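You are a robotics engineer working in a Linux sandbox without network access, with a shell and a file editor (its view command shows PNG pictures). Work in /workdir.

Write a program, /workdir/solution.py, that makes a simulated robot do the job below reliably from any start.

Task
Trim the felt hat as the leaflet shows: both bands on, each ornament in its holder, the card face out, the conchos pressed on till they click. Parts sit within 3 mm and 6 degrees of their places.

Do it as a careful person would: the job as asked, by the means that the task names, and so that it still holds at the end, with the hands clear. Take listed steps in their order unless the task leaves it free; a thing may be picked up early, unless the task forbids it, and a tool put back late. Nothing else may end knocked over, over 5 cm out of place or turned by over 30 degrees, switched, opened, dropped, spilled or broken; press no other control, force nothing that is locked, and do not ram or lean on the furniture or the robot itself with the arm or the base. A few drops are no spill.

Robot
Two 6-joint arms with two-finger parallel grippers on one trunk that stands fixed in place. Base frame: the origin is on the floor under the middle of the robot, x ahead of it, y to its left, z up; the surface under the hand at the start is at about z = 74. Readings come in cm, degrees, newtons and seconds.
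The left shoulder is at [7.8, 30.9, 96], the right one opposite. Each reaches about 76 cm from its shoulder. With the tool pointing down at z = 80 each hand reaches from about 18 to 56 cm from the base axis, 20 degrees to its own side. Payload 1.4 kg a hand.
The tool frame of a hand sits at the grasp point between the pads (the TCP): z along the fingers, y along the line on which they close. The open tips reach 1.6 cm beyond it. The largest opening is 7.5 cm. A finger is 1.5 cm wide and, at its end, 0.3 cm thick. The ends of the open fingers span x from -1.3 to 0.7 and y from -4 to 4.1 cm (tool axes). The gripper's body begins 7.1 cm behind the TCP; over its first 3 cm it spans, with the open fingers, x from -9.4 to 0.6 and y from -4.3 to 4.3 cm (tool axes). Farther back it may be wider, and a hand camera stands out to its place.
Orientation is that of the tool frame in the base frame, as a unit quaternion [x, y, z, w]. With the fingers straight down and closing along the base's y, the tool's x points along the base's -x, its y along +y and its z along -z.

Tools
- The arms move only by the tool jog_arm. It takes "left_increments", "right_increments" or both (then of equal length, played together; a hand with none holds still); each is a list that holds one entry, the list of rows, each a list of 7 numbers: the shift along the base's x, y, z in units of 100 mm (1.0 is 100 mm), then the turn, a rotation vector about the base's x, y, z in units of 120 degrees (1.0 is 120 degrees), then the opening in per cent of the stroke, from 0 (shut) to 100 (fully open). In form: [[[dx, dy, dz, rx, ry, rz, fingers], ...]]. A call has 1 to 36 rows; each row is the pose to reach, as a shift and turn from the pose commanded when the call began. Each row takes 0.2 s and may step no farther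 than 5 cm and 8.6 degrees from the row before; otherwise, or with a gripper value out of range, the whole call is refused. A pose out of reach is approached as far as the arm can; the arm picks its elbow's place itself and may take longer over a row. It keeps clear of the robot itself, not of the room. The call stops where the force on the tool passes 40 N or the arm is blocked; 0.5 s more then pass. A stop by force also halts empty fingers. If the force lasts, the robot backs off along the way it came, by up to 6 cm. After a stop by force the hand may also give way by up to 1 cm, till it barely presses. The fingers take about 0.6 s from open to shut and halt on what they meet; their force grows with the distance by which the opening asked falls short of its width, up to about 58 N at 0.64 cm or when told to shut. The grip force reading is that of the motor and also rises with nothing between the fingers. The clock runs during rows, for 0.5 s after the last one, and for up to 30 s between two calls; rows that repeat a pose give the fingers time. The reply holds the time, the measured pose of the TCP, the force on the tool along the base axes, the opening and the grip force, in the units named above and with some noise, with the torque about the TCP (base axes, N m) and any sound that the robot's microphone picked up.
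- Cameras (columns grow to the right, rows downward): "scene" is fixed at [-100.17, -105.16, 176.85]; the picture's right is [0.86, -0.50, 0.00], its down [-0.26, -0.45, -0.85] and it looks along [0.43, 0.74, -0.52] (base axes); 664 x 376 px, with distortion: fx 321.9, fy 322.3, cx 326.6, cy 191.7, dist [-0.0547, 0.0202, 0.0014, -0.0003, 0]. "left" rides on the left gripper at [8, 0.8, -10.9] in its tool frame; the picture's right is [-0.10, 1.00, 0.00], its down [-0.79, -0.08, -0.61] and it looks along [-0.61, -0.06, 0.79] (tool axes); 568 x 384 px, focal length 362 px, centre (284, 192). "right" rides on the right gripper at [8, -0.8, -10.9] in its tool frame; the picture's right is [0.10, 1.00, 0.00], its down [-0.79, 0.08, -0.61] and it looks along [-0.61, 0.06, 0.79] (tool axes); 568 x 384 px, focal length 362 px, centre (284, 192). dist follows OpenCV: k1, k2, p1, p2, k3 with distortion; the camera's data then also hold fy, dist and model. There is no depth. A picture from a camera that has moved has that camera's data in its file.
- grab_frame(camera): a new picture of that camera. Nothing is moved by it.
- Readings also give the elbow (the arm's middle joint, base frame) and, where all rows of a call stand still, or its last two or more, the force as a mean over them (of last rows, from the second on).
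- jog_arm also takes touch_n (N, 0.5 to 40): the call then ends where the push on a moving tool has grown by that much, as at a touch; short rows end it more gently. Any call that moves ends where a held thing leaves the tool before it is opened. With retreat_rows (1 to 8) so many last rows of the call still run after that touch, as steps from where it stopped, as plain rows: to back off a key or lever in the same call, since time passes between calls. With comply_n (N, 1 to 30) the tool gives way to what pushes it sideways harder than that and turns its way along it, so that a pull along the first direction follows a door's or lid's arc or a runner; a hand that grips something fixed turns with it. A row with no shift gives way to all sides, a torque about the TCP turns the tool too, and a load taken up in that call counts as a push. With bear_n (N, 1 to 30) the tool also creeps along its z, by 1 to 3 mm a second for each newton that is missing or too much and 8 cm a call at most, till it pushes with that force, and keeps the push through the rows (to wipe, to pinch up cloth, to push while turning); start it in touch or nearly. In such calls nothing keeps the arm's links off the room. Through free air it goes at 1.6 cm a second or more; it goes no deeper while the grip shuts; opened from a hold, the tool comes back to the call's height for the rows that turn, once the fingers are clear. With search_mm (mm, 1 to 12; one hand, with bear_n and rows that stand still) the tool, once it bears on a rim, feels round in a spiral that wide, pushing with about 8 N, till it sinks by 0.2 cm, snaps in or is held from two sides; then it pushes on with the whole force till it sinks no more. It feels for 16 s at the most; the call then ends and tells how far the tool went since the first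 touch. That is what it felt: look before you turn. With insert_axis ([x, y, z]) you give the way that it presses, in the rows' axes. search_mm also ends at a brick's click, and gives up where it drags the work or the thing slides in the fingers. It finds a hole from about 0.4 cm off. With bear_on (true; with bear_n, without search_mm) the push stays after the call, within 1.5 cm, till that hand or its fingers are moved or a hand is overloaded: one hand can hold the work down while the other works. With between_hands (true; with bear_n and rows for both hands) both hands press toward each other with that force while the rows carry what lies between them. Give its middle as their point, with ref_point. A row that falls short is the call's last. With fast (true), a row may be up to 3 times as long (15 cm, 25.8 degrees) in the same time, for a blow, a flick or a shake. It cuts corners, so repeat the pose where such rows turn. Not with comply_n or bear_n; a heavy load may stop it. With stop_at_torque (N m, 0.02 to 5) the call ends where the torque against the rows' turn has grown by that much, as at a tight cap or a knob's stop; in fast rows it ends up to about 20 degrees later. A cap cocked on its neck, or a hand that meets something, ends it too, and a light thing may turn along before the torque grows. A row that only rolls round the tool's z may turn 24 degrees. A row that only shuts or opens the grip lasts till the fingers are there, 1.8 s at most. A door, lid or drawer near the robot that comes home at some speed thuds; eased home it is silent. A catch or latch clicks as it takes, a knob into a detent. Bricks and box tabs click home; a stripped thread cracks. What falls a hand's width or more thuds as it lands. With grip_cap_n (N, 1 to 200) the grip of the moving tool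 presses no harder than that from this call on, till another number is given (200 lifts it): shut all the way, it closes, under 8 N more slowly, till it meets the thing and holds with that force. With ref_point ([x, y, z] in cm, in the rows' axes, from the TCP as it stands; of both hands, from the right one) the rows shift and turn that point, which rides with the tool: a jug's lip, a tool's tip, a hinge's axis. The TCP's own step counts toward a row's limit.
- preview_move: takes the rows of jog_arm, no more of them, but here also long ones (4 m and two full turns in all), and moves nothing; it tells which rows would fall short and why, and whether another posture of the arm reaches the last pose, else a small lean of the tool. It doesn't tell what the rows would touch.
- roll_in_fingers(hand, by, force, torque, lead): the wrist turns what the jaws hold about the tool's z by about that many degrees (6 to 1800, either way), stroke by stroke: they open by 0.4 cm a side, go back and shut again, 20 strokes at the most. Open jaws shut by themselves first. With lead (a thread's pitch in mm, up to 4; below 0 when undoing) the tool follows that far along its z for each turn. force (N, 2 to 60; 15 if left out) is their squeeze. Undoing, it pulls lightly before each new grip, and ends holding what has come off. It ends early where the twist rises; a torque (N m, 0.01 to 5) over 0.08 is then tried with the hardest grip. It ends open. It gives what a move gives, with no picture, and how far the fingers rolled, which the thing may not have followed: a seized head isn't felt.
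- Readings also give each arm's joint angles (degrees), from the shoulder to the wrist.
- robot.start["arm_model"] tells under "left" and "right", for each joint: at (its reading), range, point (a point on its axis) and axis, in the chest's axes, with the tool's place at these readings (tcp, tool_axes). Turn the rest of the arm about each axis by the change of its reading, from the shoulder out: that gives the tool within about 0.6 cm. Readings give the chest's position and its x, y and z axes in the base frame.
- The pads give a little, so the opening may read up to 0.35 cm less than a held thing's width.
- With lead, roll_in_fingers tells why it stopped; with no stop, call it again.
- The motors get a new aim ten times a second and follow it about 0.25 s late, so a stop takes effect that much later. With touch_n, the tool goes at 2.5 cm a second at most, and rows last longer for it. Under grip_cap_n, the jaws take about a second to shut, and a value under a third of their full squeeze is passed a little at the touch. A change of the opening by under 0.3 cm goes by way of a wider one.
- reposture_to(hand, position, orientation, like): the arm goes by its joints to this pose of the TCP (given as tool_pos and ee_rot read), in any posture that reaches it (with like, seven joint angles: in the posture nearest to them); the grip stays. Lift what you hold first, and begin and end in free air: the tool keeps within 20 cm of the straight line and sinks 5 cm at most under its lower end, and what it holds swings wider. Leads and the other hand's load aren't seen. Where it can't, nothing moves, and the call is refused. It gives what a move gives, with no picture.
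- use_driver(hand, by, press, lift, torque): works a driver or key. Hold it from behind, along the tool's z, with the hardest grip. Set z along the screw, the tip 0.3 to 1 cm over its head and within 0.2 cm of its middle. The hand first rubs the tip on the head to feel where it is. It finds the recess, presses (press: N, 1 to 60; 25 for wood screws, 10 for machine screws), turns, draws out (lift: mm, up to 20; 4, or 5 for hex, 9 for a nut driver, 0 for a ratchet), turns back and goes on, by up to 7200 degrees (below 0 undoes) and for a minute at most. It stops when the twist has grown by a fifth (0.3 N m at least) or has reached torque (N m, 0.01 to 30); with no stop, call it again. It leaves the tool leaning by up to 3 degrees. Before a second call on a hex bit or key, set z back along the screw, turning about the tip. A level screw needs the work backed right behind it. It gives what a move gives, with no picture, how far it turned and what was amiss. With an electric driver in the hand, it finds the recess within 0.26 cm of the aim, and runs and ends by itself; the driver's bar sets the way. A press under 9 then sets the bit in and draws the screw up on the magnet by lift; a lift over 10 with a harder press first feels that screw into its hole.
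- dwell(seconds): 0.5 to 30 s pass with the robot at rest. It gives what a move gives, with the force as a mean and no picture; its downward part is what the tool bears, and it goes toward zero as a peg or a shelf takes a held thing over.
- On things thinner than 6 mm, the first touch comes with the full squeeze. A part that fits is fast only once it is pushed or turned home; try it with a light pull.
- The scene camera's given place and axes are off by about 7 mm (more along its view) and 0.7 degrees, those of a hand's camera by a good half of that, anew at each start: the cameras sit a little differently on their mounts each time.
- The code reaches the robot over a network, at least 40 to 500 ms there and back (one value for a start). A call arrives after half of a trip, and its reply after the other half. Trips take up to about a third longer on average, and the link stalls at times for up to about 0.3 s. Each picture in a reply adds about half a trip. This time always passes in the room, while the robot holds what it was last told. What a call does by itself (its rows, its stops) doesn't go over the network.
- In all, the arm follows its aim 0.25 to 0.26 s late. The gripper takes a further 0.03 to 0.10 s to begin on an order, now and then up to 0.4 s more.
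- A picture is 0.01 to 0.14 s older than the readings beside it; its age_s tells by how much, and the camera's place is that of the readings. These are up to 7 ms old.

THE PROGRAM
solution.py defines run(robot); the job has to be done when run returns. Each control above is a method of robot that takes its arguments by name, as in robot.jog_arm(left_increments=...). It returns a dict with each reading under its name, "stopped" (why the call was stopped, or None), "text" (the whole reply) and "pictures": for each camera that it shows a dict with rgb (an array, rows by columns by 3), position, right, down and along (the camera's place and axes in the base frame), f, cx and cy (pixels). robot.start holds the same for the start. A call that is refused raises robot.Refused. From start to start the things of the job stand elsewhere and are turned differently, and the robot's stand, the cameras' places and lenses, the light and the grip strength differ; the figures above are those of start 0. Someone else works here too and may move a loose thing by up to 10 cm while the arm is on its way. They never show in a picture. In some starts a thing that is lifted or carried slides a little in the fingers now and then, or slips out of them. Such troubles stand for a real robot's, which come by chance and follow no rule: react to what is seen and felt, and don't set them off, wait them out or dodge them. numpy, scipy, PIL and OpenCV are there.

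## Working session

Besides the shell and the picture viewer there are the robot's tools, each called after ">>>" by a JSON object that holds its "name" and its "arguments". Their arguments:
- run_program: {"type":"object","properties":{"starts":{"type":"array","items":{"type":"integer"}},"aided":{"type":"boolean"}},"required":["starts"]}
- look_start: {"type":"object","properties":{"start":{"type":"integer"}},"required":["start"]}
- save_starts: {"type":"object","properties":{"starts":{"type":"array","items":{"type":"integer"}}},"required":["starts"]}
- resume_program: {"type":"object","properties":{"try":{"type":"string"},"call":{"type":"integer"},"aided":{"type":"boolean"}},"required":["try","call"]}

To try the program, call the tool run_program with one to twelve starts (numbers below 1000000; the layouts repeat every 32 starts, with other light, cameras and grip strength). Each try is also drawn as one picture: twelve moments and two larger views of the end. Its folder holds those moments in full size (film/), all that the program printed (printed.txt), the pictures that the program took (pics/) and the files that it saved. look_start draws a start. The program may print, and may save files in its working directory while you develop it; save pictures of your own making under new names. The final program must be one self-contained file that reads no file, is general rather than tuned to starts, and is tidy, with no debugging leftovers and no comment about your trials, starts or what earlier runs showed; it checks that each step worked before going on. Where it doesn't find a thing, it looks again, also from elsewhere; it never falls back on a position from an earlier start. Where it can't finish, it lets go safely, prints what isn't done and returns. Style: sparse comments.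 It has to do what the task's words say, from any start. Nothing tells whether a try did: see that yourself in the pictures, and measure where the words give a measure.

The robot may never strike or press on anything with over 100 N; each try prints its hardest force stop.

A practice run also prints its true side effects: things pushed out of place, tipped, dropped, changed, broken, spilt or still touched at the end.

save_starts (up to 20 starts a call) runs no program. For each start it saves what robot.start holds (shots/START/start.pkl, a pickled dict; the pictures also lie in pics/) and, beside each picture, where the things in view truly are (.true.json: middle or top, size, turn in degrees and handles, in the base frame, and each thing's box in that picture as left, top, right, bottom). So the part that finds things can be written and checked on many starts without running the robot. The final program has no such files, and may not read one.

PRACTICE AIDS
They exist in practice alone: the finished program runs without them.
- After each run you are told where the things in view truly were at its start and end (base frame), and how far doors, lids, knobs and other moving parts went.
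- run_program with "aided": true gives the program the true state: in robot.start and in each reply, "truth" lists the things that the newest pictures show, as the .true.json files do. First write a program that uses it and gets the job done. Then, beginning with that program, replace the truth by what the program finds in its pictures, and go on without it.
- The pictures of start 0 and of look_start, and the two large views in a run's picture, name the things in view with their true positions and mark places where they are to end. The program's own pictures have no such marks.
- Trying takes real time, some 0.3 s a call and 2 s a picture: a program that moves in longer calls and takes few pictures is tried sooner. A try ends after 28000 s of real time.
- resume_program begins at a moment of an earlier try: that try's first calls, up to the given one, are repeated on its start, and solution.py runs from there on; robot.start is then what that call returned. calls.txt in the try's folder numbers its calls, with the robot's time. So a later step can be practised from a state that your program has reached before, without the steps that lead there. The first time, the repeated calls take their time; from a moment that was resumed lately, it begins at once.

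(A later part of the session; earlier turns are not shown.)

```bash
cd /workdir && cat dev/src/40_motion.py dev/harness.py dev/load.py
```

```text
# ---------------------------------------------------------------- motion

STROKE = 7.5
JITTER = np.array([0.13, 0.18, 0.18, 0.14, 0.12, 0.15])
FINGER = np.array([(0.5, 0.15, 1.22, 0.2), (-0.4, 0.15, 1.2, 0.2), (0.5, 0.2, 0.4, 0.25), (-1.1, 0.2, 0.4, 0.25),
                   (0.5, 0.3, -0.8, 0.3), (-0.7, 0.3, -0.8, 0.3), (-1.9, 0.3, -0.8, 0.3),
                   (0.3, 0.55, -2.5, 0.5), (-1.6, 0.5, -2.5, 0.5), (-3.4, 0.45, -2.5, 0.45),
                   (0, 1.1, -4.4, 0.8), (-2.8, 1, -4.4, 0.8), (-5.6, 0.9, -4.3, 0.7),
                   (-0.3, 1.5, -6, 1.1), (-4.4, 1.5, -6, 1.1), (-8.5, 1.5, -6, 1.1)])
PALM = np.array([(x, y, -8.6, 1.5) for x in (-8, -4.4, -0.9) for y in (-2.9, 0, 2.9)]
                + [(-4.4, 0, -12, 3.2), (-4.4, 0, -16.6, 3.5), (3.5, 0, -12.5, 2), (8.6, 0, -11.8, 2.7)])


class Failed(Exception):
    pass


class Dropped(Failed):
    pass


def friction(q):
    return np.array([0.35, 0.82 + 0.85 * np.sin(np.radians(q[1])), 0.76, 0.66, 0.58, 0.6])


class Arm:
    def __init__(self, robot, scene, hand):
        self.robot, self.scene, self.hand = robot, scene, hand
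        self.heard, self.grip = '', 0
        self.read(robot.start)
        self.sent, self.asked = self.reading, self.opening
        self.bias, self.trim = np.zeros(6), 0.8
        self.picture = self.develop(robot.start)

    def read(self, reply):
        self.reply = reply
        self.heard += str(reply.get('heard', ''))
        self.reading = frame(Rotation.from_quat(reply[self.hand + '_ee_rot']).as_matrix(), reply[self.hand + '_tool_pos'])
        self.opening = reply[self.hand + '_grip_width']
        self.q = inverse(self.hand, self.reading)
        self.scene.advance(self.hand, self.q)

    def develop(self, reply):
        return Picture(self.hand, reply['pictures'][self.hand], self.q, self.opening)

    def look(self):
        """Take a picture and fit the things in it. Returns (found, expected) edge points by name."""
        reply = self.robot.grab_frame(camera=self.hand)
        self.heard += str(reply.get('heard', ''))
        self.picture = self.develop(reply)
        self.seen = self.scene.watch(self.picture, [self.load])
        return self.seen

    @property
    def tool(self):
        self.scene.joints[self.hand] = self.q
        return self.scene[self.hand]

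    @property
    def load(self):
        return next((name for name, holder in self.scene.bearer.items() if holder == self.hand), None)

    def joints_for(self, T):
        q = inverse(self.hand, T)
        return None if q is None else q - self.scene.error(self.hand)

    def rows(self, poses):
        fingers = float(np.clip(100 * self.asked / STROKE, 0, 100))
        return {self.hand + '_increments': [[[*np.round(gap(T, self.sent) / (10, 10, 10, 120, 120, 120), 7).tolist(), fingers] for T in poses]]}

    def allows(self, T):
        """Whether the robot agrees that the tool gets there; it is asked only near its body."""
        q = self.joints_for(T)
        if q[2] < 125 and (T[0, 3] > 31 or T[2, 3] > 93):
            return True
        raised = np.array([q[0], 0, 100, 80, 0, q[5]])
        poses = [forward(self.hand, joints) for joints in ((self.q + raised) / 2, raised, q + (0, -1, 2.5, -1.5, 0, 0))]
        return "robot's body" not in self.robot.preview_move(**self.rows(poses))['text']

    def play(self, poses, opening=None, **options):
        """Command these poses, one a row. Returns why the robot stopped early, or None."""
        self.asked = self.asked if opening is None else opening
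        steps = []
        for last, T in zip([self.sent, *poses], poses):
            d = gap(T, last)
            n = int(max(np.linalg.norm(d[:3]) / 4.5, np.linalg.norm(d[3:]) / 8)) + 1
            steps += [moved(last, d * k / n) for k in range(1, n)] + [T]
        for k in range(0, len(steps), 36):
            self.read(self.robot.jog_arm(**self.rows(steps[k:k + 36]), **options))
            self.sent = steps[k:k + 36][-1]
            stop = self.reply['stopped'] or ('short' in self.reply['text'] and 'a row fell short')
            if stop:
                self.sent, self.trim = self.reading, 0.9
            if self.load and self.asked == 0 and (self.opening < 0.5 * self.grip - 0.04 or 'left the' in str(stop)):
                name = self.load
                self.scene.hand_over(name, None, np.zeros(6))
                raise Dropped(f'the {name} slipped out of the fingers')
            if stop:
                return stop
        return None

    def follow(self, path, opening=None, pace=1.0, free=True, **options):
        """Run along a joint path. Each joint's command leads by its friction and by a bias that is learnt in free air."""
        poses, last = [], self.q
        for q in path:
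            speed = max(np.linalg.norm(gap(forward(self.hand, q), forward(self.hand, last))[:3]) / 2.2, np.abs(q - last).max() / 6)
            n = int(speed / pace) + 1
            lead = self.bias + friction(q) * np.clip((q - last) / 0.05, -1, 1)
            poses += [forward(self.hand, last + (q - last) * k / n + lead) for k in range(1, n + 1)]
            last = q
        stop = self.play(poses + poses[-1:] * min(2, len(poses) - 1), opening, **options)
        if free and not stop:
            self.bias = np.clip(self.bias + self.trim * np.clip(last - self.q, -1.2 * self.trim, 1.2 * self.trim), -2, 2)
            self.trim = max(0.25, 0.7 * self.trim)
        return stop

    def straight(self, start, goal):
        d = gap(goal, start)
        n = int(max(np.linalg.norm(d[:3]), np.linalg.norm(d[3:]) / 4)) + 1
        path = [self.joints_for(moved(start, d * k / n)) for k in range(1, n + 1)]
        return path if min(map(slack, path)) > 0.5 else None

    def slide(self, goal, opening=None, pace=0.6, **options):
        path = self.straight(self.tool, goal)
        if path is None:
            raise Failed('a place is out of reach')
        return self.follow(path, opening, pace, **options)

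    def set_fingers(self, opening, **options):
        return self.play([self.sent] * 2, opening, **options)

    def nudge(self, goal, point=(0, 0, 0), free=True):
        """One small step that brings a point of the tool to its goal, by as few joints as will do: each adds jitter."""
        at, q = shift(*point), self.q + self.scene.error(self.hand)
        now, weight = forward(self.hand, q) @ at, np.array([1, 1, 0.6, 0.06, 0.06, 0.06])
        J = np.array([gap(forward(self.hand, q + 0.01 * e) @ at, now) * weight / 0.01 for e in np.eye(6)]).T
        want, options = gap(goal @ at, now) * weight, []
        for used in itertools.product((0, 1), repeat=6):
            part = J * used
            change = np.linalg.solve(part.T @ part + 3e-4 * np.eye(6), part.T @ want)
            options.append((np.sum((J @ change - want) ** 2) + 0.7 * np.sum((part * JITTER) ** 2), change))
        return self.follow([self.q + min(options, key=lambda option: option[0])[1]], free=free)

    def settle(self, goal, point=(0, 0, 0), tolerance=0.1, tries=4):
        for _ in range(tries):
            left = gap(goal @ shift(*point), self.tool @ shift(*point))
            if np.linalg.norm(left * (1, 1, 0.5, 0.04, 0.04, 0.04)) < tolerance:
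                break
            self.nudge(goal, point)

    def clearance(self, joints, opening, cargo=None, skip=(), tips=0):
        """The least distance between the arm, with what it carries, and the room, for each posture."""
        finger = FINGER + (0, opening / 2, 0, 0) - np.outer(FINGER[:, 2] > 0, (0, 0, 0, tips))
        balls = np.vstack([finger, finger * (1, -1, 1, 1), PALM] + ([] if cargo is None else [cargo]))
        points = []
        for q in joints:
            _, elbow, wrist, _, tool = links(self.hand, q + self.scene.error(self.hand))
            points.append(np.r_[carry(tool, balls[:, :3]), np.linspace(wrist[:3, 3], elbow[:3, 3], 6)])
        return (self.scene.distance(np.array(points), skip) - np.r_[balls[:, 3], [4] * 6]).min(1)

    def cargo(self):
        if self.load:
            balls = KINDS[self.load].balls
            return np.c_[carry(self.scene.value[self.load], balls[:, :3]), balls[:, 3]]

    def route(self, goal, opening):
        """A short path through free air, by up to two raised stops."""
        start, end = self.q, self.joints_for(goal)
        if slack(end) < 0.5:
            raise Failed('a place is out of reach')
        cargo, rng = self.cargo(), np.random.default_rng(0)
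        room = self.clearance([start, end], opening, cargo)
        ends = np.array([self.tool[:3, 3], goal[:3, 3]])
        best, cheapest = None, np.inf
        for attempt in range(400):
            stops = [self.joints_for(shift(*(BASE[self.hand] - T[:3, 3]) * (1, 1, 0) * rng.uniform(0, 0.4) * (rng.random() < 0.6)
                                           + rng.normal(0, 1, 3) * attempt / 60 + (0, 0, rng.uniform(0, 14))) @ T)
                     for T in (self.tool, goal) if attempt and rng.random() < 0.8]
            if any(slack(q) < 3 or q[2] > 130 for q in stops):
                continue
            corners = np.array([start, *stops, end])
            lengths = np.abs(np.diff(corners, axis=0) * (1, 1, 1, 0.6, 0.6, 0.3)).max(1)
            if lengths.sum() < cheapest:
                path = np.vstack([np.linspace(a, b, int(n / 1.5) + 3)[1:] for a, b, n in zip(corners, corners[1:], lengths)])
                places = np.array([forward(self.hand, q + self.scene.error(self.hand))[:3, 3] for q in path])
                wanted = np.minimum(2.2, (room + 0.25 * np.linalg.norm(places[:, None] - ends, axis=2)).min(1) - 0.3)
                if (self.clearance(path, opening, cargo) > wanted).all():
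                    best, cheapest = corners[1:], lengths.sum()
            if best is not None and (attempt == 0 or attempt > 60):
                return best
        raise Failed('there is no free way')

    def travel(self, goal, opening=None):
        """Go to a pose through free air. Fingers that are to open wider do so on arrival."""
        if opening is not None and opening < self.asked - 0.2:
            self.set_fingers(opening)
        corners = self.route(goal, self.opening)
        self.trim = max(self.trim, 0.5)
        stop = self.follow([q for q in corners for _ in range(2)][:-1], pace=0.7 if self.load else 1.0)
        if stop and np.abs(self.q - corners[-1]).max() > 3:
            raise Failed(f'the {self.hand} arm stopped on its way: {stop}')
        if opening is not None and opening > self.asked + 0.2:
            self.set_fingers(opening)

    def bearing(self, point):
        return np.degrees(np.arctan2(*(point - BASE[self.hand])[1::-1]))

    def gaze(self, target, distance, yaw, tilt):
        """The tool pose whose camera sees the target above the fingers, along yaw and tilted from the vertical."""
        T = aim((0, 0, 0), yaw, tilt - 26)
        return shift(*(target - distance * aim((0, 0, 0), yaw, tilt)[:3, 2] - (T @ MOUNT[self.hand])[:3, 3])) @ T

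    def view(self, target, yaws, tilt=35, distance=22, skip=(), floor=TABLE):
        """Look at a point from a free place, along one of the yaws (the first is best). Returns None if there is none."""
        options = []
        for (k, yaw), lean, more in itertools.product(enumerate(yaws), (0, -10, 10, -20, 20), (0, 4, 9, 16)):
            T = self.gaze(target, distance + more, yaw, tilt + lean)
            if slack(self.joints_for(T)) > 5 and T[2, 3] > floor:
                options.append((k + abs(lean) / 12 + more / 5, T))
        opening = self.opening if self.load else STROKE
        for _, T in sorted(options, key=lambda option: option[0]):
            if (self.clearance([self.joints_for(T)], opening, self.cargo())[0] > 2
                    and self.scene.clear_line((T @ MOUNT[self.hand])[:3, 3], target, skip) and self.allows(T)):
                try:
                    self.travel(T, None if self.load else STROKE)
                except Failed:
                    continue
                return self.look()

# ======== dev harness (not part of the final program)
import pickle, traceback, zlib, base64, time
np.set_printoptions(precision=2,suppress=True,linewidth=200)
TRUE={'hat':'western felt hat','leather band':'leather hat band','bead band':'turquoise bead hat band','feather board':'feather board','pick board':'hat pick board','leaflet':'hat trimming leaflet',
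 'pheasant':'barred pheasant feather','teal':'teal feather','red':'red feather','flower':'dried button flower','star':'star hat pick','heart':'heart hat pick','daisy':'daisy hat pick','card':'small playing card'}
class Spy:
    def __init__(s,robot):
        s.r=robot; s.start=dict(robot.start); s.Refused=robot.Refused; s.log=[]; s.truth={}; s.n=0; s.scene=None; s.note(robot.start); s.t=0
    def note(s,r):
        for t in r.get('truth',[]): s.truth[t['name'] if 'concho' not in t['name'] else ('concho',len([1 for u in r['truth'][:r['truth'].index(t)] if 'concho' in u['name']]))]=t
    def __getattr__(s,name):
        def call(**kw):
            r=getattr(s.r,name)(**kw); s.n+=1; s.note(r); s.t=r.get('time',s.t)
            s.log.append(dict(n=s.n,name=name,kw=kw,r={k:v for k,v in r.items() if k!='pictures'}))
            if name!='preview_move' and (r.get('stopped') or 'sound' in r.get('text','') or 'short' in r.get('text','')): say('CALL',[l[:150] for l in r['text'].splitlines() if not l.startswith(('left','right','chest','time','truth'))])
            return r
        return call
SPY=[None]; SHOTS=[]; MARKS={}
def say(*a): print('[%d %ds]'%(SPY[0].n,SPY[0].t),*a,flush=True)
_look=Arm.look
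def look(self):
    out=_look(self); p=self.picture
    SHOTS.append(dict(n=SPY[0].n,hand=self.hand,q=p.q,opening=p.opening,scene=self.scene.copy().__dict__,counts=out,truth=SPY[0].log[-1]['r'].get('truth')))
    SHOTS[-1]['scene']['cov']=SHOTS[-1]['scene']['cov'].astype(np.float32)
    return out
Arm.look=look
def cnt(r,*names): return ' '.join('%s %d/%d'%(k[:7],*v) for k,v in (r or {}).items() if v[1] and (not names or k in names))
def tru(n):
    t=SPY[0].truth.get(TRUE.get(n,n)); return t and (t['centre'],t['yaw'],t['tilt'],t['foot_top_z'])
def truepose(n):
    t=SPY[0].truth[TRUE[n]]; T=flat(*t['centre'][:2],{'leather band':t['centre'][2]-1.4,'bead band':t['centre'][2]}.get(n,74),t['yaw'])
    return T@shift(y=0.45) if n=='leather band' else T
def dev_main(robot,body):
    SPY[0]=Spy(robot)
    if not robot.start.get('pictures',{}).get('left') or not robot.start['pictures'].get('right'):
        SPY[0].start['pictures']={c:SPY[0].grab_frame(camera=c)['pictures'][c] for c in ('scene','left','right')}
    try: body(SPY[0])
    except Exception: print(traceback.format_exc()[-900:])
    finally: pickle.dump(dict(log=SPY[0].log,shots=SHOTS,marks=MARKS,truth0=robot.start.get('truth')),open('log.pkl','wb'))

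def setup(robot):
    sc=Scene(); A={h:Arm(robot,sc,h) for h in HANDS}
    for h in HANDS: sc.track('fingers',A[h].picture)
    for n in ('feather board','pick board','hat','leather band','bead band'): sc.put(n,truepose(n),(.05,.05,.02,.03,.03,.4))
    for n in ('leather band','bead band'):
        if np.hypot(*(sc[n]-sc['hat'])[:2,3])<3: sc.put(n,SEATS[n][1]@turn('z',heading(sc[n])-heading(sc['hat'])),(.1,.1,.03,.1,.1,1),'hat')
    for n,(b,x) in RACKS.items(): sc.put(n,shift(x,11.78,.8),(.06,.06,.02,2.5,2.5,4),b)
    for h,b in (('left','feather board'),('right','pick board')):
        c=carry(sc[b],(0,-4,0))
        for dx,dy,z,yaw in ((-1,0,99,0),(0,4,96,-55),(0,-4,96,55)):
            A[h].travel(aim((c[0]+dx,c[1]+dy,z),yaw),7.5); r=A[h].look(); sc.track('fingers',A[h].picture)
    if TRUE['leaflet'] in SPY[0].truth: sc.put('leaflet',truepose('leaflet'),(.1,.1,.02,.03,.03,.6))
    return sc,A
def where(n,ref='leather band'):
    t=SPY[0].truth[TRUE[n]]; return carry(inv(truepose(ref)),t['centre']),t['yaw']-SPY[0].truth[TRUE[ref]]['yaw'],t['tilt'],t['foot_top_z'][0]

def trace(tag,*a):
    name=a[0] if a and isinstance(a[0],str) else None
    say(tag,*[cnt(x,name,'leather band','hat') if isinstance(x,dict) else x for x in a],*(where(name) if name in RACKS and TRUE[name] in SPY[0].truth else ()))
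def setup_job(robot):
    job=Job(robot); job.scene,job.arms=setup(robot); return job
import sys,pickle,glob,time,os
_src=''.join(open(f).read() for f in sorted(glob.glob('/workdir/dev/src/[0-9]*.py'))); open('/workdir/tmp/all.py','w').write(_src); exec(compile(_src,'/workdir/tmp/all.py','exec'))
np.set_printoptions(precision=2,suppress=True,linewidth=200)
TRUE={'hat':'western felt hat','leather band':'leather hat band','bead band':'turquoise bead hat band','feather board':'feather board','pick board':'hat pick board','leaflet':'hat trimming leaflet',
 'pheasant':'barred pheasant feather','teal':'teal feather','red':'red feather','flower':'dried button flower','star':'star hat pick','heart':'heart hat pick','daisy':'daisy hat pick','card':'small playing card'}
def readq(r,h): return inverse(h,frame(Rotation.from_quat(r[h+'_ee_rot']).as_matrix(),r[h+'_tool_pos']))
def oldlog(f,n=None):
    st,L=pickle.load(open(f,'rb')); S=[e for e in L if e['kind']=='shot'][:n]; tr={}
    for r in [st]+[e['g'] for e in S]:
        for t in r.get('truth',[]): tr[t['name'] if 'concho' not in t['name'] else ('concho',)+tuple(t['centre'])]=t
    return st,[Picture(e['h'],e['g']['pictures'][e['h']],readq(e['r'],e['h']),e['r'][e['h']+'_grip_width']) for e in S],tr
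def truepose(n,tr):
    t=tr[TRUE[n]]; T=flat(*t['centre'][:2],{'leather band':74.8,'bead band':76}.get(n,74),t['yaw'])
    return T@shift(y=0.45) if n=='leather band' else T
def overlay(sc,p,k=2,names=None):
    I=cv2.resize(np.clip(p.rgb,0,255).astype(np.uint8),None,fx=k,fy=k,interpolation=cv2.INTER_CUBIC)
    for n in names or sc.bearer:
        eye=sc.eye(n,p.hand); E=sc.in_view(n,p,eye)
        if not len(E): continue
        u,nn,_=sight(E,eye,p); o,s=p.find_edges(E,u,nn,2,.65*(n=='hat'))
        for a,ok in zip(u,(s>.1)&(abs(o)<.9)): cv2.circle(I,tuple(np.rint((a+.5)*k-.5).astype(int)),1,(0,255,0) if ok else (255,0,255),-1)
    return I
def tile(ims,cols,out='/workdir/tmp/a.png'):
    ims=list(ims); ims+=[0*ims[0]]*(-len(ims)%cols); cv2.imwrite(out,np.vstack([np.hstack(ims[i:i+cols]) for i in range(0,len(ims),cols)])[...,::-1])
import json
from PIL import Image
def shots(run):
    """the logged looks of a run: dicts with .pic (Picture), .sc (Scene without cov)"""
    L=pickle.load(open(f'/workdir/runs/{run}/log.pkl','rb'))
    grabs=[e['n'] for e in L['log'] if e['name']=='grab_frame']
    files=sorted(f for f in glob.glob(f'/workdir/runs/{run}/pics/*.png') if not os.path.basename(f).startswith('000_'))
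    files.sort(key=lambda f:int(os.path.basename(f).split('_')[0])); files=dict(zip(grabs,files[-len(grabs):]))
    out=[]
    for s in L['shots']:
        f=files[s['n']]; j=json.load(open(f[:-4]+'.json')); rgb=np.array(Image.open(f).convert('RGB'))
        k=lambda *a: next(j[x] for x in a if x in j)
        s['data']=dict(rgb=rgb,f=k('f','fx'),cx=j['cx'],cy=j['cy']); s['file']=os.path.basename(f)[:-4]
        s['pic']=Picture(s['hand'],s['data'],s['q'],s['opening']); sc=Scene(); sc.__dict__.update(s['scene']); sc.bearer=s['scene'].get('bearer',s['scene'].get('holder'))
        if 'cov' not in s['scene']: sc.cov=np.zeros((6*len(sc.slot),)*2)
        s['sc']=sc; s['tr']={t['name']:t for t in s.get('truth') or []}; out.append(s)
    return out,L
def rectify(s,T,xr,zr,k=40,grid=True):
    """picture on the plane y=0 of frame T"""
    x,z=np.meshgrid(np.arange(xr[0],xr[1],1/k),np.arange(zr[1],zr[0],-1/k))
    u=s['pic'].project(carry(inv(s['sc'].camera(s['hand']))@T,np.stack([x,0*x,z],-1))).astype(np.float32)
    I=cv2.remap(s['data']['rgb'],u[...,0],u[...,1],cv2.INTER_CUBIC)
    if grid:
        for a in range(int(np.ceil(xr[0])),int(np.ceil(xr[1]))):
            for b in range(int(np.ceil(zr[0])),int(np.ceil(zr[1]))):
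                cv2.circle(I,(int(round((a-xr[0])*k)),int(round((zr[1]-b)*k))),1,(0,255,0),-1)
        for b in range(int(np.ceil(zr[0])),int(np.ceil(zr[1]))): cv2.putText(I,str(b),(0,int((zr[1]-b)*k)+4),0,.4,(255,255,255),1)
    return I
```

```bash
cd /workdir && cat dev/src/50_job.py
```

```text
# ---------------------------------------------------------------- the job

REST = {'left': aim((25, 44, 101)), 'right': aim((25, -44, 101))}
SURVEY = {'left': ((27, 30, 100, 0, -5), (30, 36, 98, -50, 0), (27, 22, 100, 55, 0), (36, 36, 98, -100, 0),
                   (34, 16, 98, -60, 0), (32, 10, 101, -20, 8)),
          'right': ((27, -36, 100, 0, -5), (32, -26, 98, -70, 0), (30, -52, 98, 40, 0), (36, -32, 98, 90, 0),
                    (27, -16, 101, 10, 0), (36, -22, 101, 25, 10))}
SIDES = {'feather board': 'left', 'leather band': 'left', 'pick board': 'right', 'bead band': 'right', 'hat': 'right'}
SWEEP = [('left', *view) for view in ((28, 36, 98, 15, -5), (40, 24, 100, 0, 5), (36, 36, 98, -90, -5), (34, 22, 98, 95, -5),
                                      (40, 38, 100, 0, 12), (38, 10, 100, -10, 5), (42, 26, 98, -150 + 45, 0), (44, 28, 98, 80, 0),
                                      (30, 14, 98, -100, 0))]
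SWEEP += [('right', *view) for view in ((30, -16, 98, 100, 0), (40, -18, 100, 30, 0), (28, -40, 98, 0, -5), (34, -26, 98, -80, 0),
                                        (40, -40, 100, 0, 8))]
ORDER = ('card', *CONCHOS, 'daisy', 'heart', 'star', 'flower', 'red', 'teal', 'pheasant')
FRONT = -90
ANY_YAW = np.arange(-180, 180, 10)
LOOSE = (1.0, 1.0, 0.3, 1.5, 1.5, 5)


def tip_grasp(point, yaw, pitch):
    """The tool pose that has the fingertips' lowest part at this point."""
    return aim(point, yaw, pitch) @ shift(-0.05 - 0.55 * np.clip(pitch / 15, -1, 1), 0, -1.42)


def tilt_of(T):
    return np.degrees(np.arccos(min(T[2, 2], 1)))


class Job:
    def __init__(self, robot):
        self.robot, self.scene = robot, Scene()
        self.arms = {hand: Arm(robot, self.scene, hand) for hand in HANDS}
        self.done, self.troubles = [], {}

    def use(self, hand):
        """An arm to work with; the other one goes out of its way."""
        for other, arm in self.arms.items():
            if other != hand and np.linalg.norm(gap(arm.tool, REST[other])[:3]) > 6:
                arm.travel(REST[other])
        return self.arms[hand]

    def holder(self, name):
        return self.arms.get(self.scene.bearer.get(name))

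    def seat(self, name):
        bearer, pose = SEATS[name]
        return self.scene[bearer] @ pose

    def misfit(self, name):
        return gap(inv(self.seat(name)) @ self.scene[name], np.eye(4))

    def rank(self, arm, options, opening, skip=(), tips=0):
        """Of the options (cost, tool poses, result), the cheapest that is within reach and free: (cost, result) or None."""
        ranked = []
        for cost, poses, result in options:
            joints = [arm.joints_for(T) for T in poses]
            spare = min(map(slack, joints))
            if spare > 2:
                room = arm.clearance(joints, opening, None, skip, tips).min()
                if room > -0.15:
                    folds = [q[2] for q in joints]
                    strain = max(0, 12 - spare) / 6 + max(0, max(folds) - 125) / 10 + max(0, 45 - min(folds)) / 20
                    ranked.append((cost + strain + 6 * max(0, 0.6 - room), poses, result))
        for cost, poses, result in sorted(ranked, key=lambda option: option[0])[:12]:
            if all(map(arm.allows, poses)):
                return cost, result

    def take(self, arm, name, grasp, above, opening, width):
        """Come down on a thing, by sight, and shut the fingers on it. Returns how far the grasp is off."""
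        scene = self.scene

        def place(height):
            return scene[name] @ shift(z=height) @ grasp

        def look():
            seen = arm.look()
            trace('take', name, seen)
            return seen[name][0] or seen.get(scene.bearer[name], (0,))[0] or not seen[name][1]

        arm.travel(place(above + 2), opening)
        if not look():
            raise Failed(f'the {name} is not where it was')
        arm.slide(place(above))
        arm.settle(place(above), tolerance=0.2, tries=2)
        if not look():
            raise Failed(f'the {name} is not where it was')
        arm.slide(place(0.25))
        arm.settle(place(0), tries=2)
        look()
        arm.settle(place(0), tries=3)
        off = gap(inv(arm.tool) @ place(0), np.eye(4))
        arm.set_fingers(0, grip_cap_n=30)
        arm.set_fingers(0, grip_cap_n=200)
        arm.grip = arm.opening
        trace('grip', name, arm.grip, off)
        if abs(arm.grip - width) > 0.1 + 0.15 * width:
            arm.set_fingers(opening)
            arm.slide(place(above))
            raise Failed(f'the fingers missed the {name}')
        return off

    def recheck(self, arm):
        """Look at the held thing and the hat again, allowing for what a touch or a slip may have moved."""
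        scene, name = self.scene, arm.load
        pivot = inv(scene.value[name])[:3, 3]
        scene.doubt(name, (0.02, 0.01, 0.02, 0.1, 0.2, 0.1), pivot)
        scene.doubt('hat', (0.02, 0.02, 0, 0, 0, 0.05))
        marks = ['hat'] + ['leather band'] * ('leather band' in self.done)
        for mark in marks[1:]:
            scene.doubt(mark, (0.01, 0.01, 0, 0, 0, 0.15))
        seen = arm.look()
        if not any(seen[mark][0] for mark in marks):
            scene.doubt('hat', (0.4, 0.4, 0, 0, 0, 1.5))
            seen.update({mark: scene.track(mark, arm.picture) for mark in marks})
            if not any(seen[mark][0] for mark in marks) and sum(seen[mark][1] for mark in marks) > 12:
                raise Failed('the hat is not where it was')
        if seen[name][1] and not seen[name][0]:
            trial = scene.copy()
            trial.doubt(name, (0.25, 0.1, 0.25, 2, 5, 2), pivot)
            if trial.track(name, arm.picture)[0]:
                scene.adopt(trial)
        trace('look', name, seen)

    # ------------------------------------------------------------ finding things

    def glance(self, arm, x, y, z, yaw, pitch):
        arm.travel(aim((x, y, z), yaw, pitch), STROKE)
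        arm.look()
        self.scene.track('fingers', arm.picture)
        return arm.picture

    def find(self, name, centre, radius, yaws, pictures=(), spread=LYING):
        """Locate a thing in these pictures or, failing that, in new ones from other sides."""
        pictures, turns = list(pictures), [0, 45, -45, 80, -80]
        while len(pictures) < 2 or not self.scene.locate(name, pictures[-5:], centre, radius, yaws, spread):
            if not turns:
                raise Failed(f'the {name} is not to be found')
            arm = self.use('left' if centre[1] > 3 else 'right')
            arm = next((other for other in self.arms.values() if other.load), arm)
            yaw = arm.bearing(centre) + turns.pop(0)
            if self.use(arm.hand).view(centre, (yaw, yaw - 15, yaw + 15), 32, 36, list(KINDS), 94) is not None:
                pictures.append(arm.picture)
        trace('found', name, self.scene[name][:3, 3], heading(self.scene[name]))

    def find_again(self, name):
        x, y, z = self.scene[name][:3, 3]
        if name in ('leather band', 'bead band'):
            self.find(name, np.array([x, y, TABLE + (0.7 if name == 'leather band' else 1.5)]), 14, ANY_YAW, spread=(1, 1, 0.6, 2, 2, 5))
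        else:
            yaws = ANY_YAW if name == 'hat' else heading(self.scene[name]) + np.arange(-48, 49, 6)
            self.find(name, np.array([x, y, TABLE]), 14, yaws)

    def survey(self):
        scene, pictures = self.scene, {}
        for hand, side, board, band, z in (('left', 1, 'feather board', 'leather band', 0.8), ('right', -1, 'pick board', 'bead band', 2)):
            arm = self.use(hand)
            pictures[hand] = [self.glance(arm, *view) for view in SURVEY[hand][:4]]
            self.find(board, np.array([36, 31 * side - 9, TABLE]), 18, FRONT + np.arange(-36, 37, 6), pictures[hand])
            for name, (rack, x) in RACKS.items():
                if rack == board:
                    scene.put(name, shift(x, 11.78, 0.8), (0.06, 0.06, 0.02, 2.5, 2.5, 4), board)
            self.find(band, carry(scene[board], (0, -4, z)), 16, ANY_YAW, pictures[hand], LOOSE)
            pictures[hand] += [self.glance(arm, *view) for view in SURVEY[hand][4:]]
        between = (scene['feather board'] + scene['pick board'])[:3, 3] / 2
        self.find('hat', between + (5, 0, 0), 16, ANY_YAW, pictures['left'][4:5] + pictures['right'][3:])
        scene.locate('leaflet', [pictures['left'][5], *pictures['right'][4:]], np.array([68, between[1], TABLE]), 12, FRONT + np.arange(-24, 25, 4))
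        trace('leaflet', 'leaflet' in scene and (scene['leaflet'][:3, 3], heading(scene['leaflet'])))

    def find_studs(self):
        """The studs tell which way round the hat lies."""
        scene = self.scene
        for _ in range(2):
            studs = carry(scene['hat'], (13.5, 0, 0.5))
            arm = self.use('left' if studs[1] > 3 else 'right')
            yaws = sorted(arm.bearing(studs) + np.arange(-90, 91, 30), key=lambda yaw: abs(wrap(yaw - heading(scene['hat']) - 180)))
            if arm.view(studs, yaws, 15, 24, (), 88) is not None:
                u = arm.picture.project(carry(inv(scene.eye('hat', arm.hand)), np.c_[STUDS, [0.5] * 3]))
                rgb = arm.picture.look_up(arm.picture.rgb, u[:, None] + oval(4, 4, 0, 8)[0][:, :2])
                brass = (hue(rgb) - hue(arm.picture.look_up(arm.picture.backdrop, u))[:, None])[..., 2].mean(1)
                trace('studs', brass, arm.seen)
                if np.median(brass) < -0.1:
                    return
            scene.put('hat', scene['hat'] @ turn('z', 180), (0.2, 0.2, 0.02, 0.05, 0.05, 2))
        raise Failed('the studs are not to be found')

    # ------------------------------------------------------------ the hat

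    def hat_strokes(self, goal):
        """Ways to slide the hat toward a pose, with two fingertips pressed on the flat part of its brim."""
        hat, options = self.scene['hat'], []
        left = gap(goal, hat)
        for part in {min(1, most / max(abs(left[5]), 1)) for most in (95, 60, 45, 30, 15)}:
            for angle, way in itertools.product((-30, -10, 10, 30, 150, 165, 180, 195, 210), (90, -90)):
                point = (13.55 * np.cos(np.radians(angle)), 12.2 * np.sin(np.radians(angle)), 0)
                for pitch in (0, 20):
                    grasp = tip_grasp(point + (0, 0, curl(point[1])) * UP, angle + way, pitch)
                    poses = [moved(hat, left * part * k / 8) @ grasp for k in range(9)]
                    options.append((pitch / 30 - abs(left[5]) * part / 15, poses[::2] + [shift(z=4) @ poses[0]], poses))
        return options

    def turn_hat(self):
        """Turn the hat on the spot till its holder side is toward the robot."""
        scene = self.scene
        self.find_studs()
        spot = scene['hat'][:3, 3]
        for _ in range(10):
            if abs(wrap(heading(scene['hat']) - FRONT)) < 7:
                return
            options = self.hat_strokes(flat(*spot, FRONT))
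            plans = [(*plan, hand) for hand, arm in self.arms.items() if (plan := self.rank(arm, options, 3.2, ['hat'], 0.5))]
            if not plans:
                raise Failed('no hand can turn the hat')
            _, poses, hand = min(plans, key=lambda plan: plan[0])
            arm, grasp = self.use(hand), inv(scene['hat']) @ poses[0]
            arm.travel(shift(z=4) @ poses[0], 3.2)
            arm.look()
            if arm.seen['hat'][1] > 10 and not arm.seen['hat'][0]:
                raise Failed('the hat is not where it was')
            arm.slide(shift(z=0.6) @ scene['hat'] @ grasp)
            arm.settle(shift(z=0.4) @ scene['hat'] @ grasp, tolerance=0.2)
            arm.follow([arm.joints_for(shift(z=-1) @ T) for T in poses], pace=0.35, free=False)
            trace('stroke', hand, arm.reply[hand + '_wrist_force'], heading(scene['hat']), heading(poses[-1] @ inv(grasp)), tru('hat'))
            expected = arm.tool @ inv(grasp)
            scene.put('hat', flat(*expected[:2, 3], TABLE, heading(expected)), (2, 2, 0.02, 0.05, 0.05, 10))
            arm.slide(shift(z=4) @ arm.tool)
            self.find('hat', scene['hat'][:3, 3], 8, heading(scene['hat']) + np.arange(-70, 71, 7))
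            self.find_studs()
        raise Failed('the hat does not turn')

    # ------------------------------------------------------------ the bands

    def band_grasps(self, name):
        """Grasps across the band; the leather's wall leans inward, and the fingers lean with it."""
        ring, lean = (oval(9.85, 8.49, 1.5, 30), 6) if name == 'leather band' else (oval(9.97, 8.6, -0.55, 30), 0)
        return [(abs(pitch - 5) / 30, flat(*P, np.degrees(np.arctan2(T[1], T[0]))) @ turn('x', -lean) @ tip_grasp((0, 0, 0), way, pitch))
                for P, T in zip(*ring) for way in (0, 180) for pitch in (-10, 5, 20, 32)]

    def band_seats(self, name):
        return [self.seat(name) @ turn('z', spin) for spin in ((0,) if name == 'leather band' else (0, 180))]

    def lift_band(self, name):
        scene, plans = self.scene, []
        grasps, top = self.band_grasps(name), 13.3 - SEATS[name][1][2, 3]
        options = [(cost, [scene[name] @ grasp, shift(z=4) @ scene[name] @ grasp, *(seat @ shift(z=z) @ grasp for z in (top - 5, top))], grasp)
                   for cost, grasp in grasps for seat in self.band_seats(name)]
        for hand, arm in self.arms.items():
            if plan := self.rank(arm, options, 2.2, (), 0.3):
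                plans.append((*plan, hand))
        if not plans:
            raise Failed(f'no hand can bring the {name} to the hat')
        _, grasp, hand = min(plans, key=lambda plan: plan[0])
        arm, width = self.use(hand), 0.33 if name == 'leather band' else 0.68
        trace('plan', name, hand, grasp[:3, 3], heading(grasp), tilt_of(grasp @ DOWN), [plan[0] for plan in plans])
        off = self.take(arm, name, grasp, 2.6, 2.4, width)
        scene.put(name, screw(off * (1, 0, 1, 0, 1, 0)) @ inv(grasp), (0.15, 0.15, 0.15, 2, 2, 2), hand, grasp[:3, 3])
        arm.slide(shift(z=4) @ arm.tool, pace=0.4)
        arm.look()
        trace('lift', name, arm.seen, gap(inv(scene.value[name]), grasp))

    def lower_band(self, arm, name):
        """Lower the band over the crown till the inner finger has no more room; from there it slides home."""
        scene, rest = self.scene, SEATS[name][1][2, 3]
        seats = [seat for seat in self.band_seats(name) if slack(arm.joints_for(seat @ shift(z=13.3 - rest) @ inv(scene.value[name]))) > 0.5]
        if not seats:
            raise Failed('the hat is out of reach')
        spin = min((inv(self.seat(name)) @ seat for seat in seats), key=lambda T: -slack(arm.joints_for(self.seat(name) @ T @ shift(z=6) @ inv(scene.value[name]))))

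        def goal(z):
            held = scene.value[name]
            outward = unit(inv(held)[:3, 3] * (1, 1, 0)) * (0.25 if z < 9 else 0)
            return self.seat(name) @ spin @ shift(*outward + (0, 0, z - rest)) @ inv(held), held[:3, 3]

        arm.travel(goal(13.3)[0])
        self.recheck(arm)
        heights = np.arange(8, rest, -0.2)
        room = arm.clearance([arm.joints_for(goal(z)[0]) for z in heights], arm.grip + 0.3)
        lowest = heights[max(np.argmax(np.r_[room, -1] < 0) - 1, 0)]
        for z in (12.2, 9.5, lowest + 1.2):
            arm.slide(goal(z)[0], pace=0.4)
            arm.settle(*goal(z), 0.15, 2)
            self.recheck(arm)
        arm.settle(*goal(lowest), 0.15, 2)
        trace('release', name, lowest, self.misfit(name))
        arm.set_fingers(arm.grip + 0.6)
        scene.put(name, SEATS[name][1] @ spin, (0.12, 0.12, 0.4, 1.5, 1.5, 3), 'hat')
        scene.doubt('hat', (0.3, 0.3, 0, 0, 0, 1))
        arm.slide(arm.tool @ shift(z=-2.5), pace=0.4)
        arm.slide(shift(z=11 - lowest) @ arm.tool, pace=0.5)

    def check_band(self, arm, name):
        scene, found = self.scene, 0
        for angle in (-35, 35):
            point = carry(scene['hat'] @ turn('z', angle), (0, -9, 2.5))
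            seen = arm.view(point, arm.bearing(point) + np.array([0, 20, -20, 40, -40]), 40, 24, [name, 'bead band'])
            found += seen[name][0] if seen else 0
            trace('check', name, seen, self.misfit(name))
        pose, rest = scene.value[name], SEATS[name][1][2, 3]
        if not found or abs(pose[2, 3] - rest) > 0.3 or tilt_of(pose) > 2:
            raise Failed(f'the {name} is not seated')
        scene.put(name, flat(*pose[:2, 3], rest, heading(pose)), (0.08, 0.08, 0.02, 0.1, 0.1, 0.8), 'hat')
        scene.track(name, arm.picture)

    def fit_band(self, name):
        if not self.holder(name):
            self.lift_band(name)
        arm = self.holder(name)
        self.lower_band(arm, name)
        self.check_band(arm, name)
```

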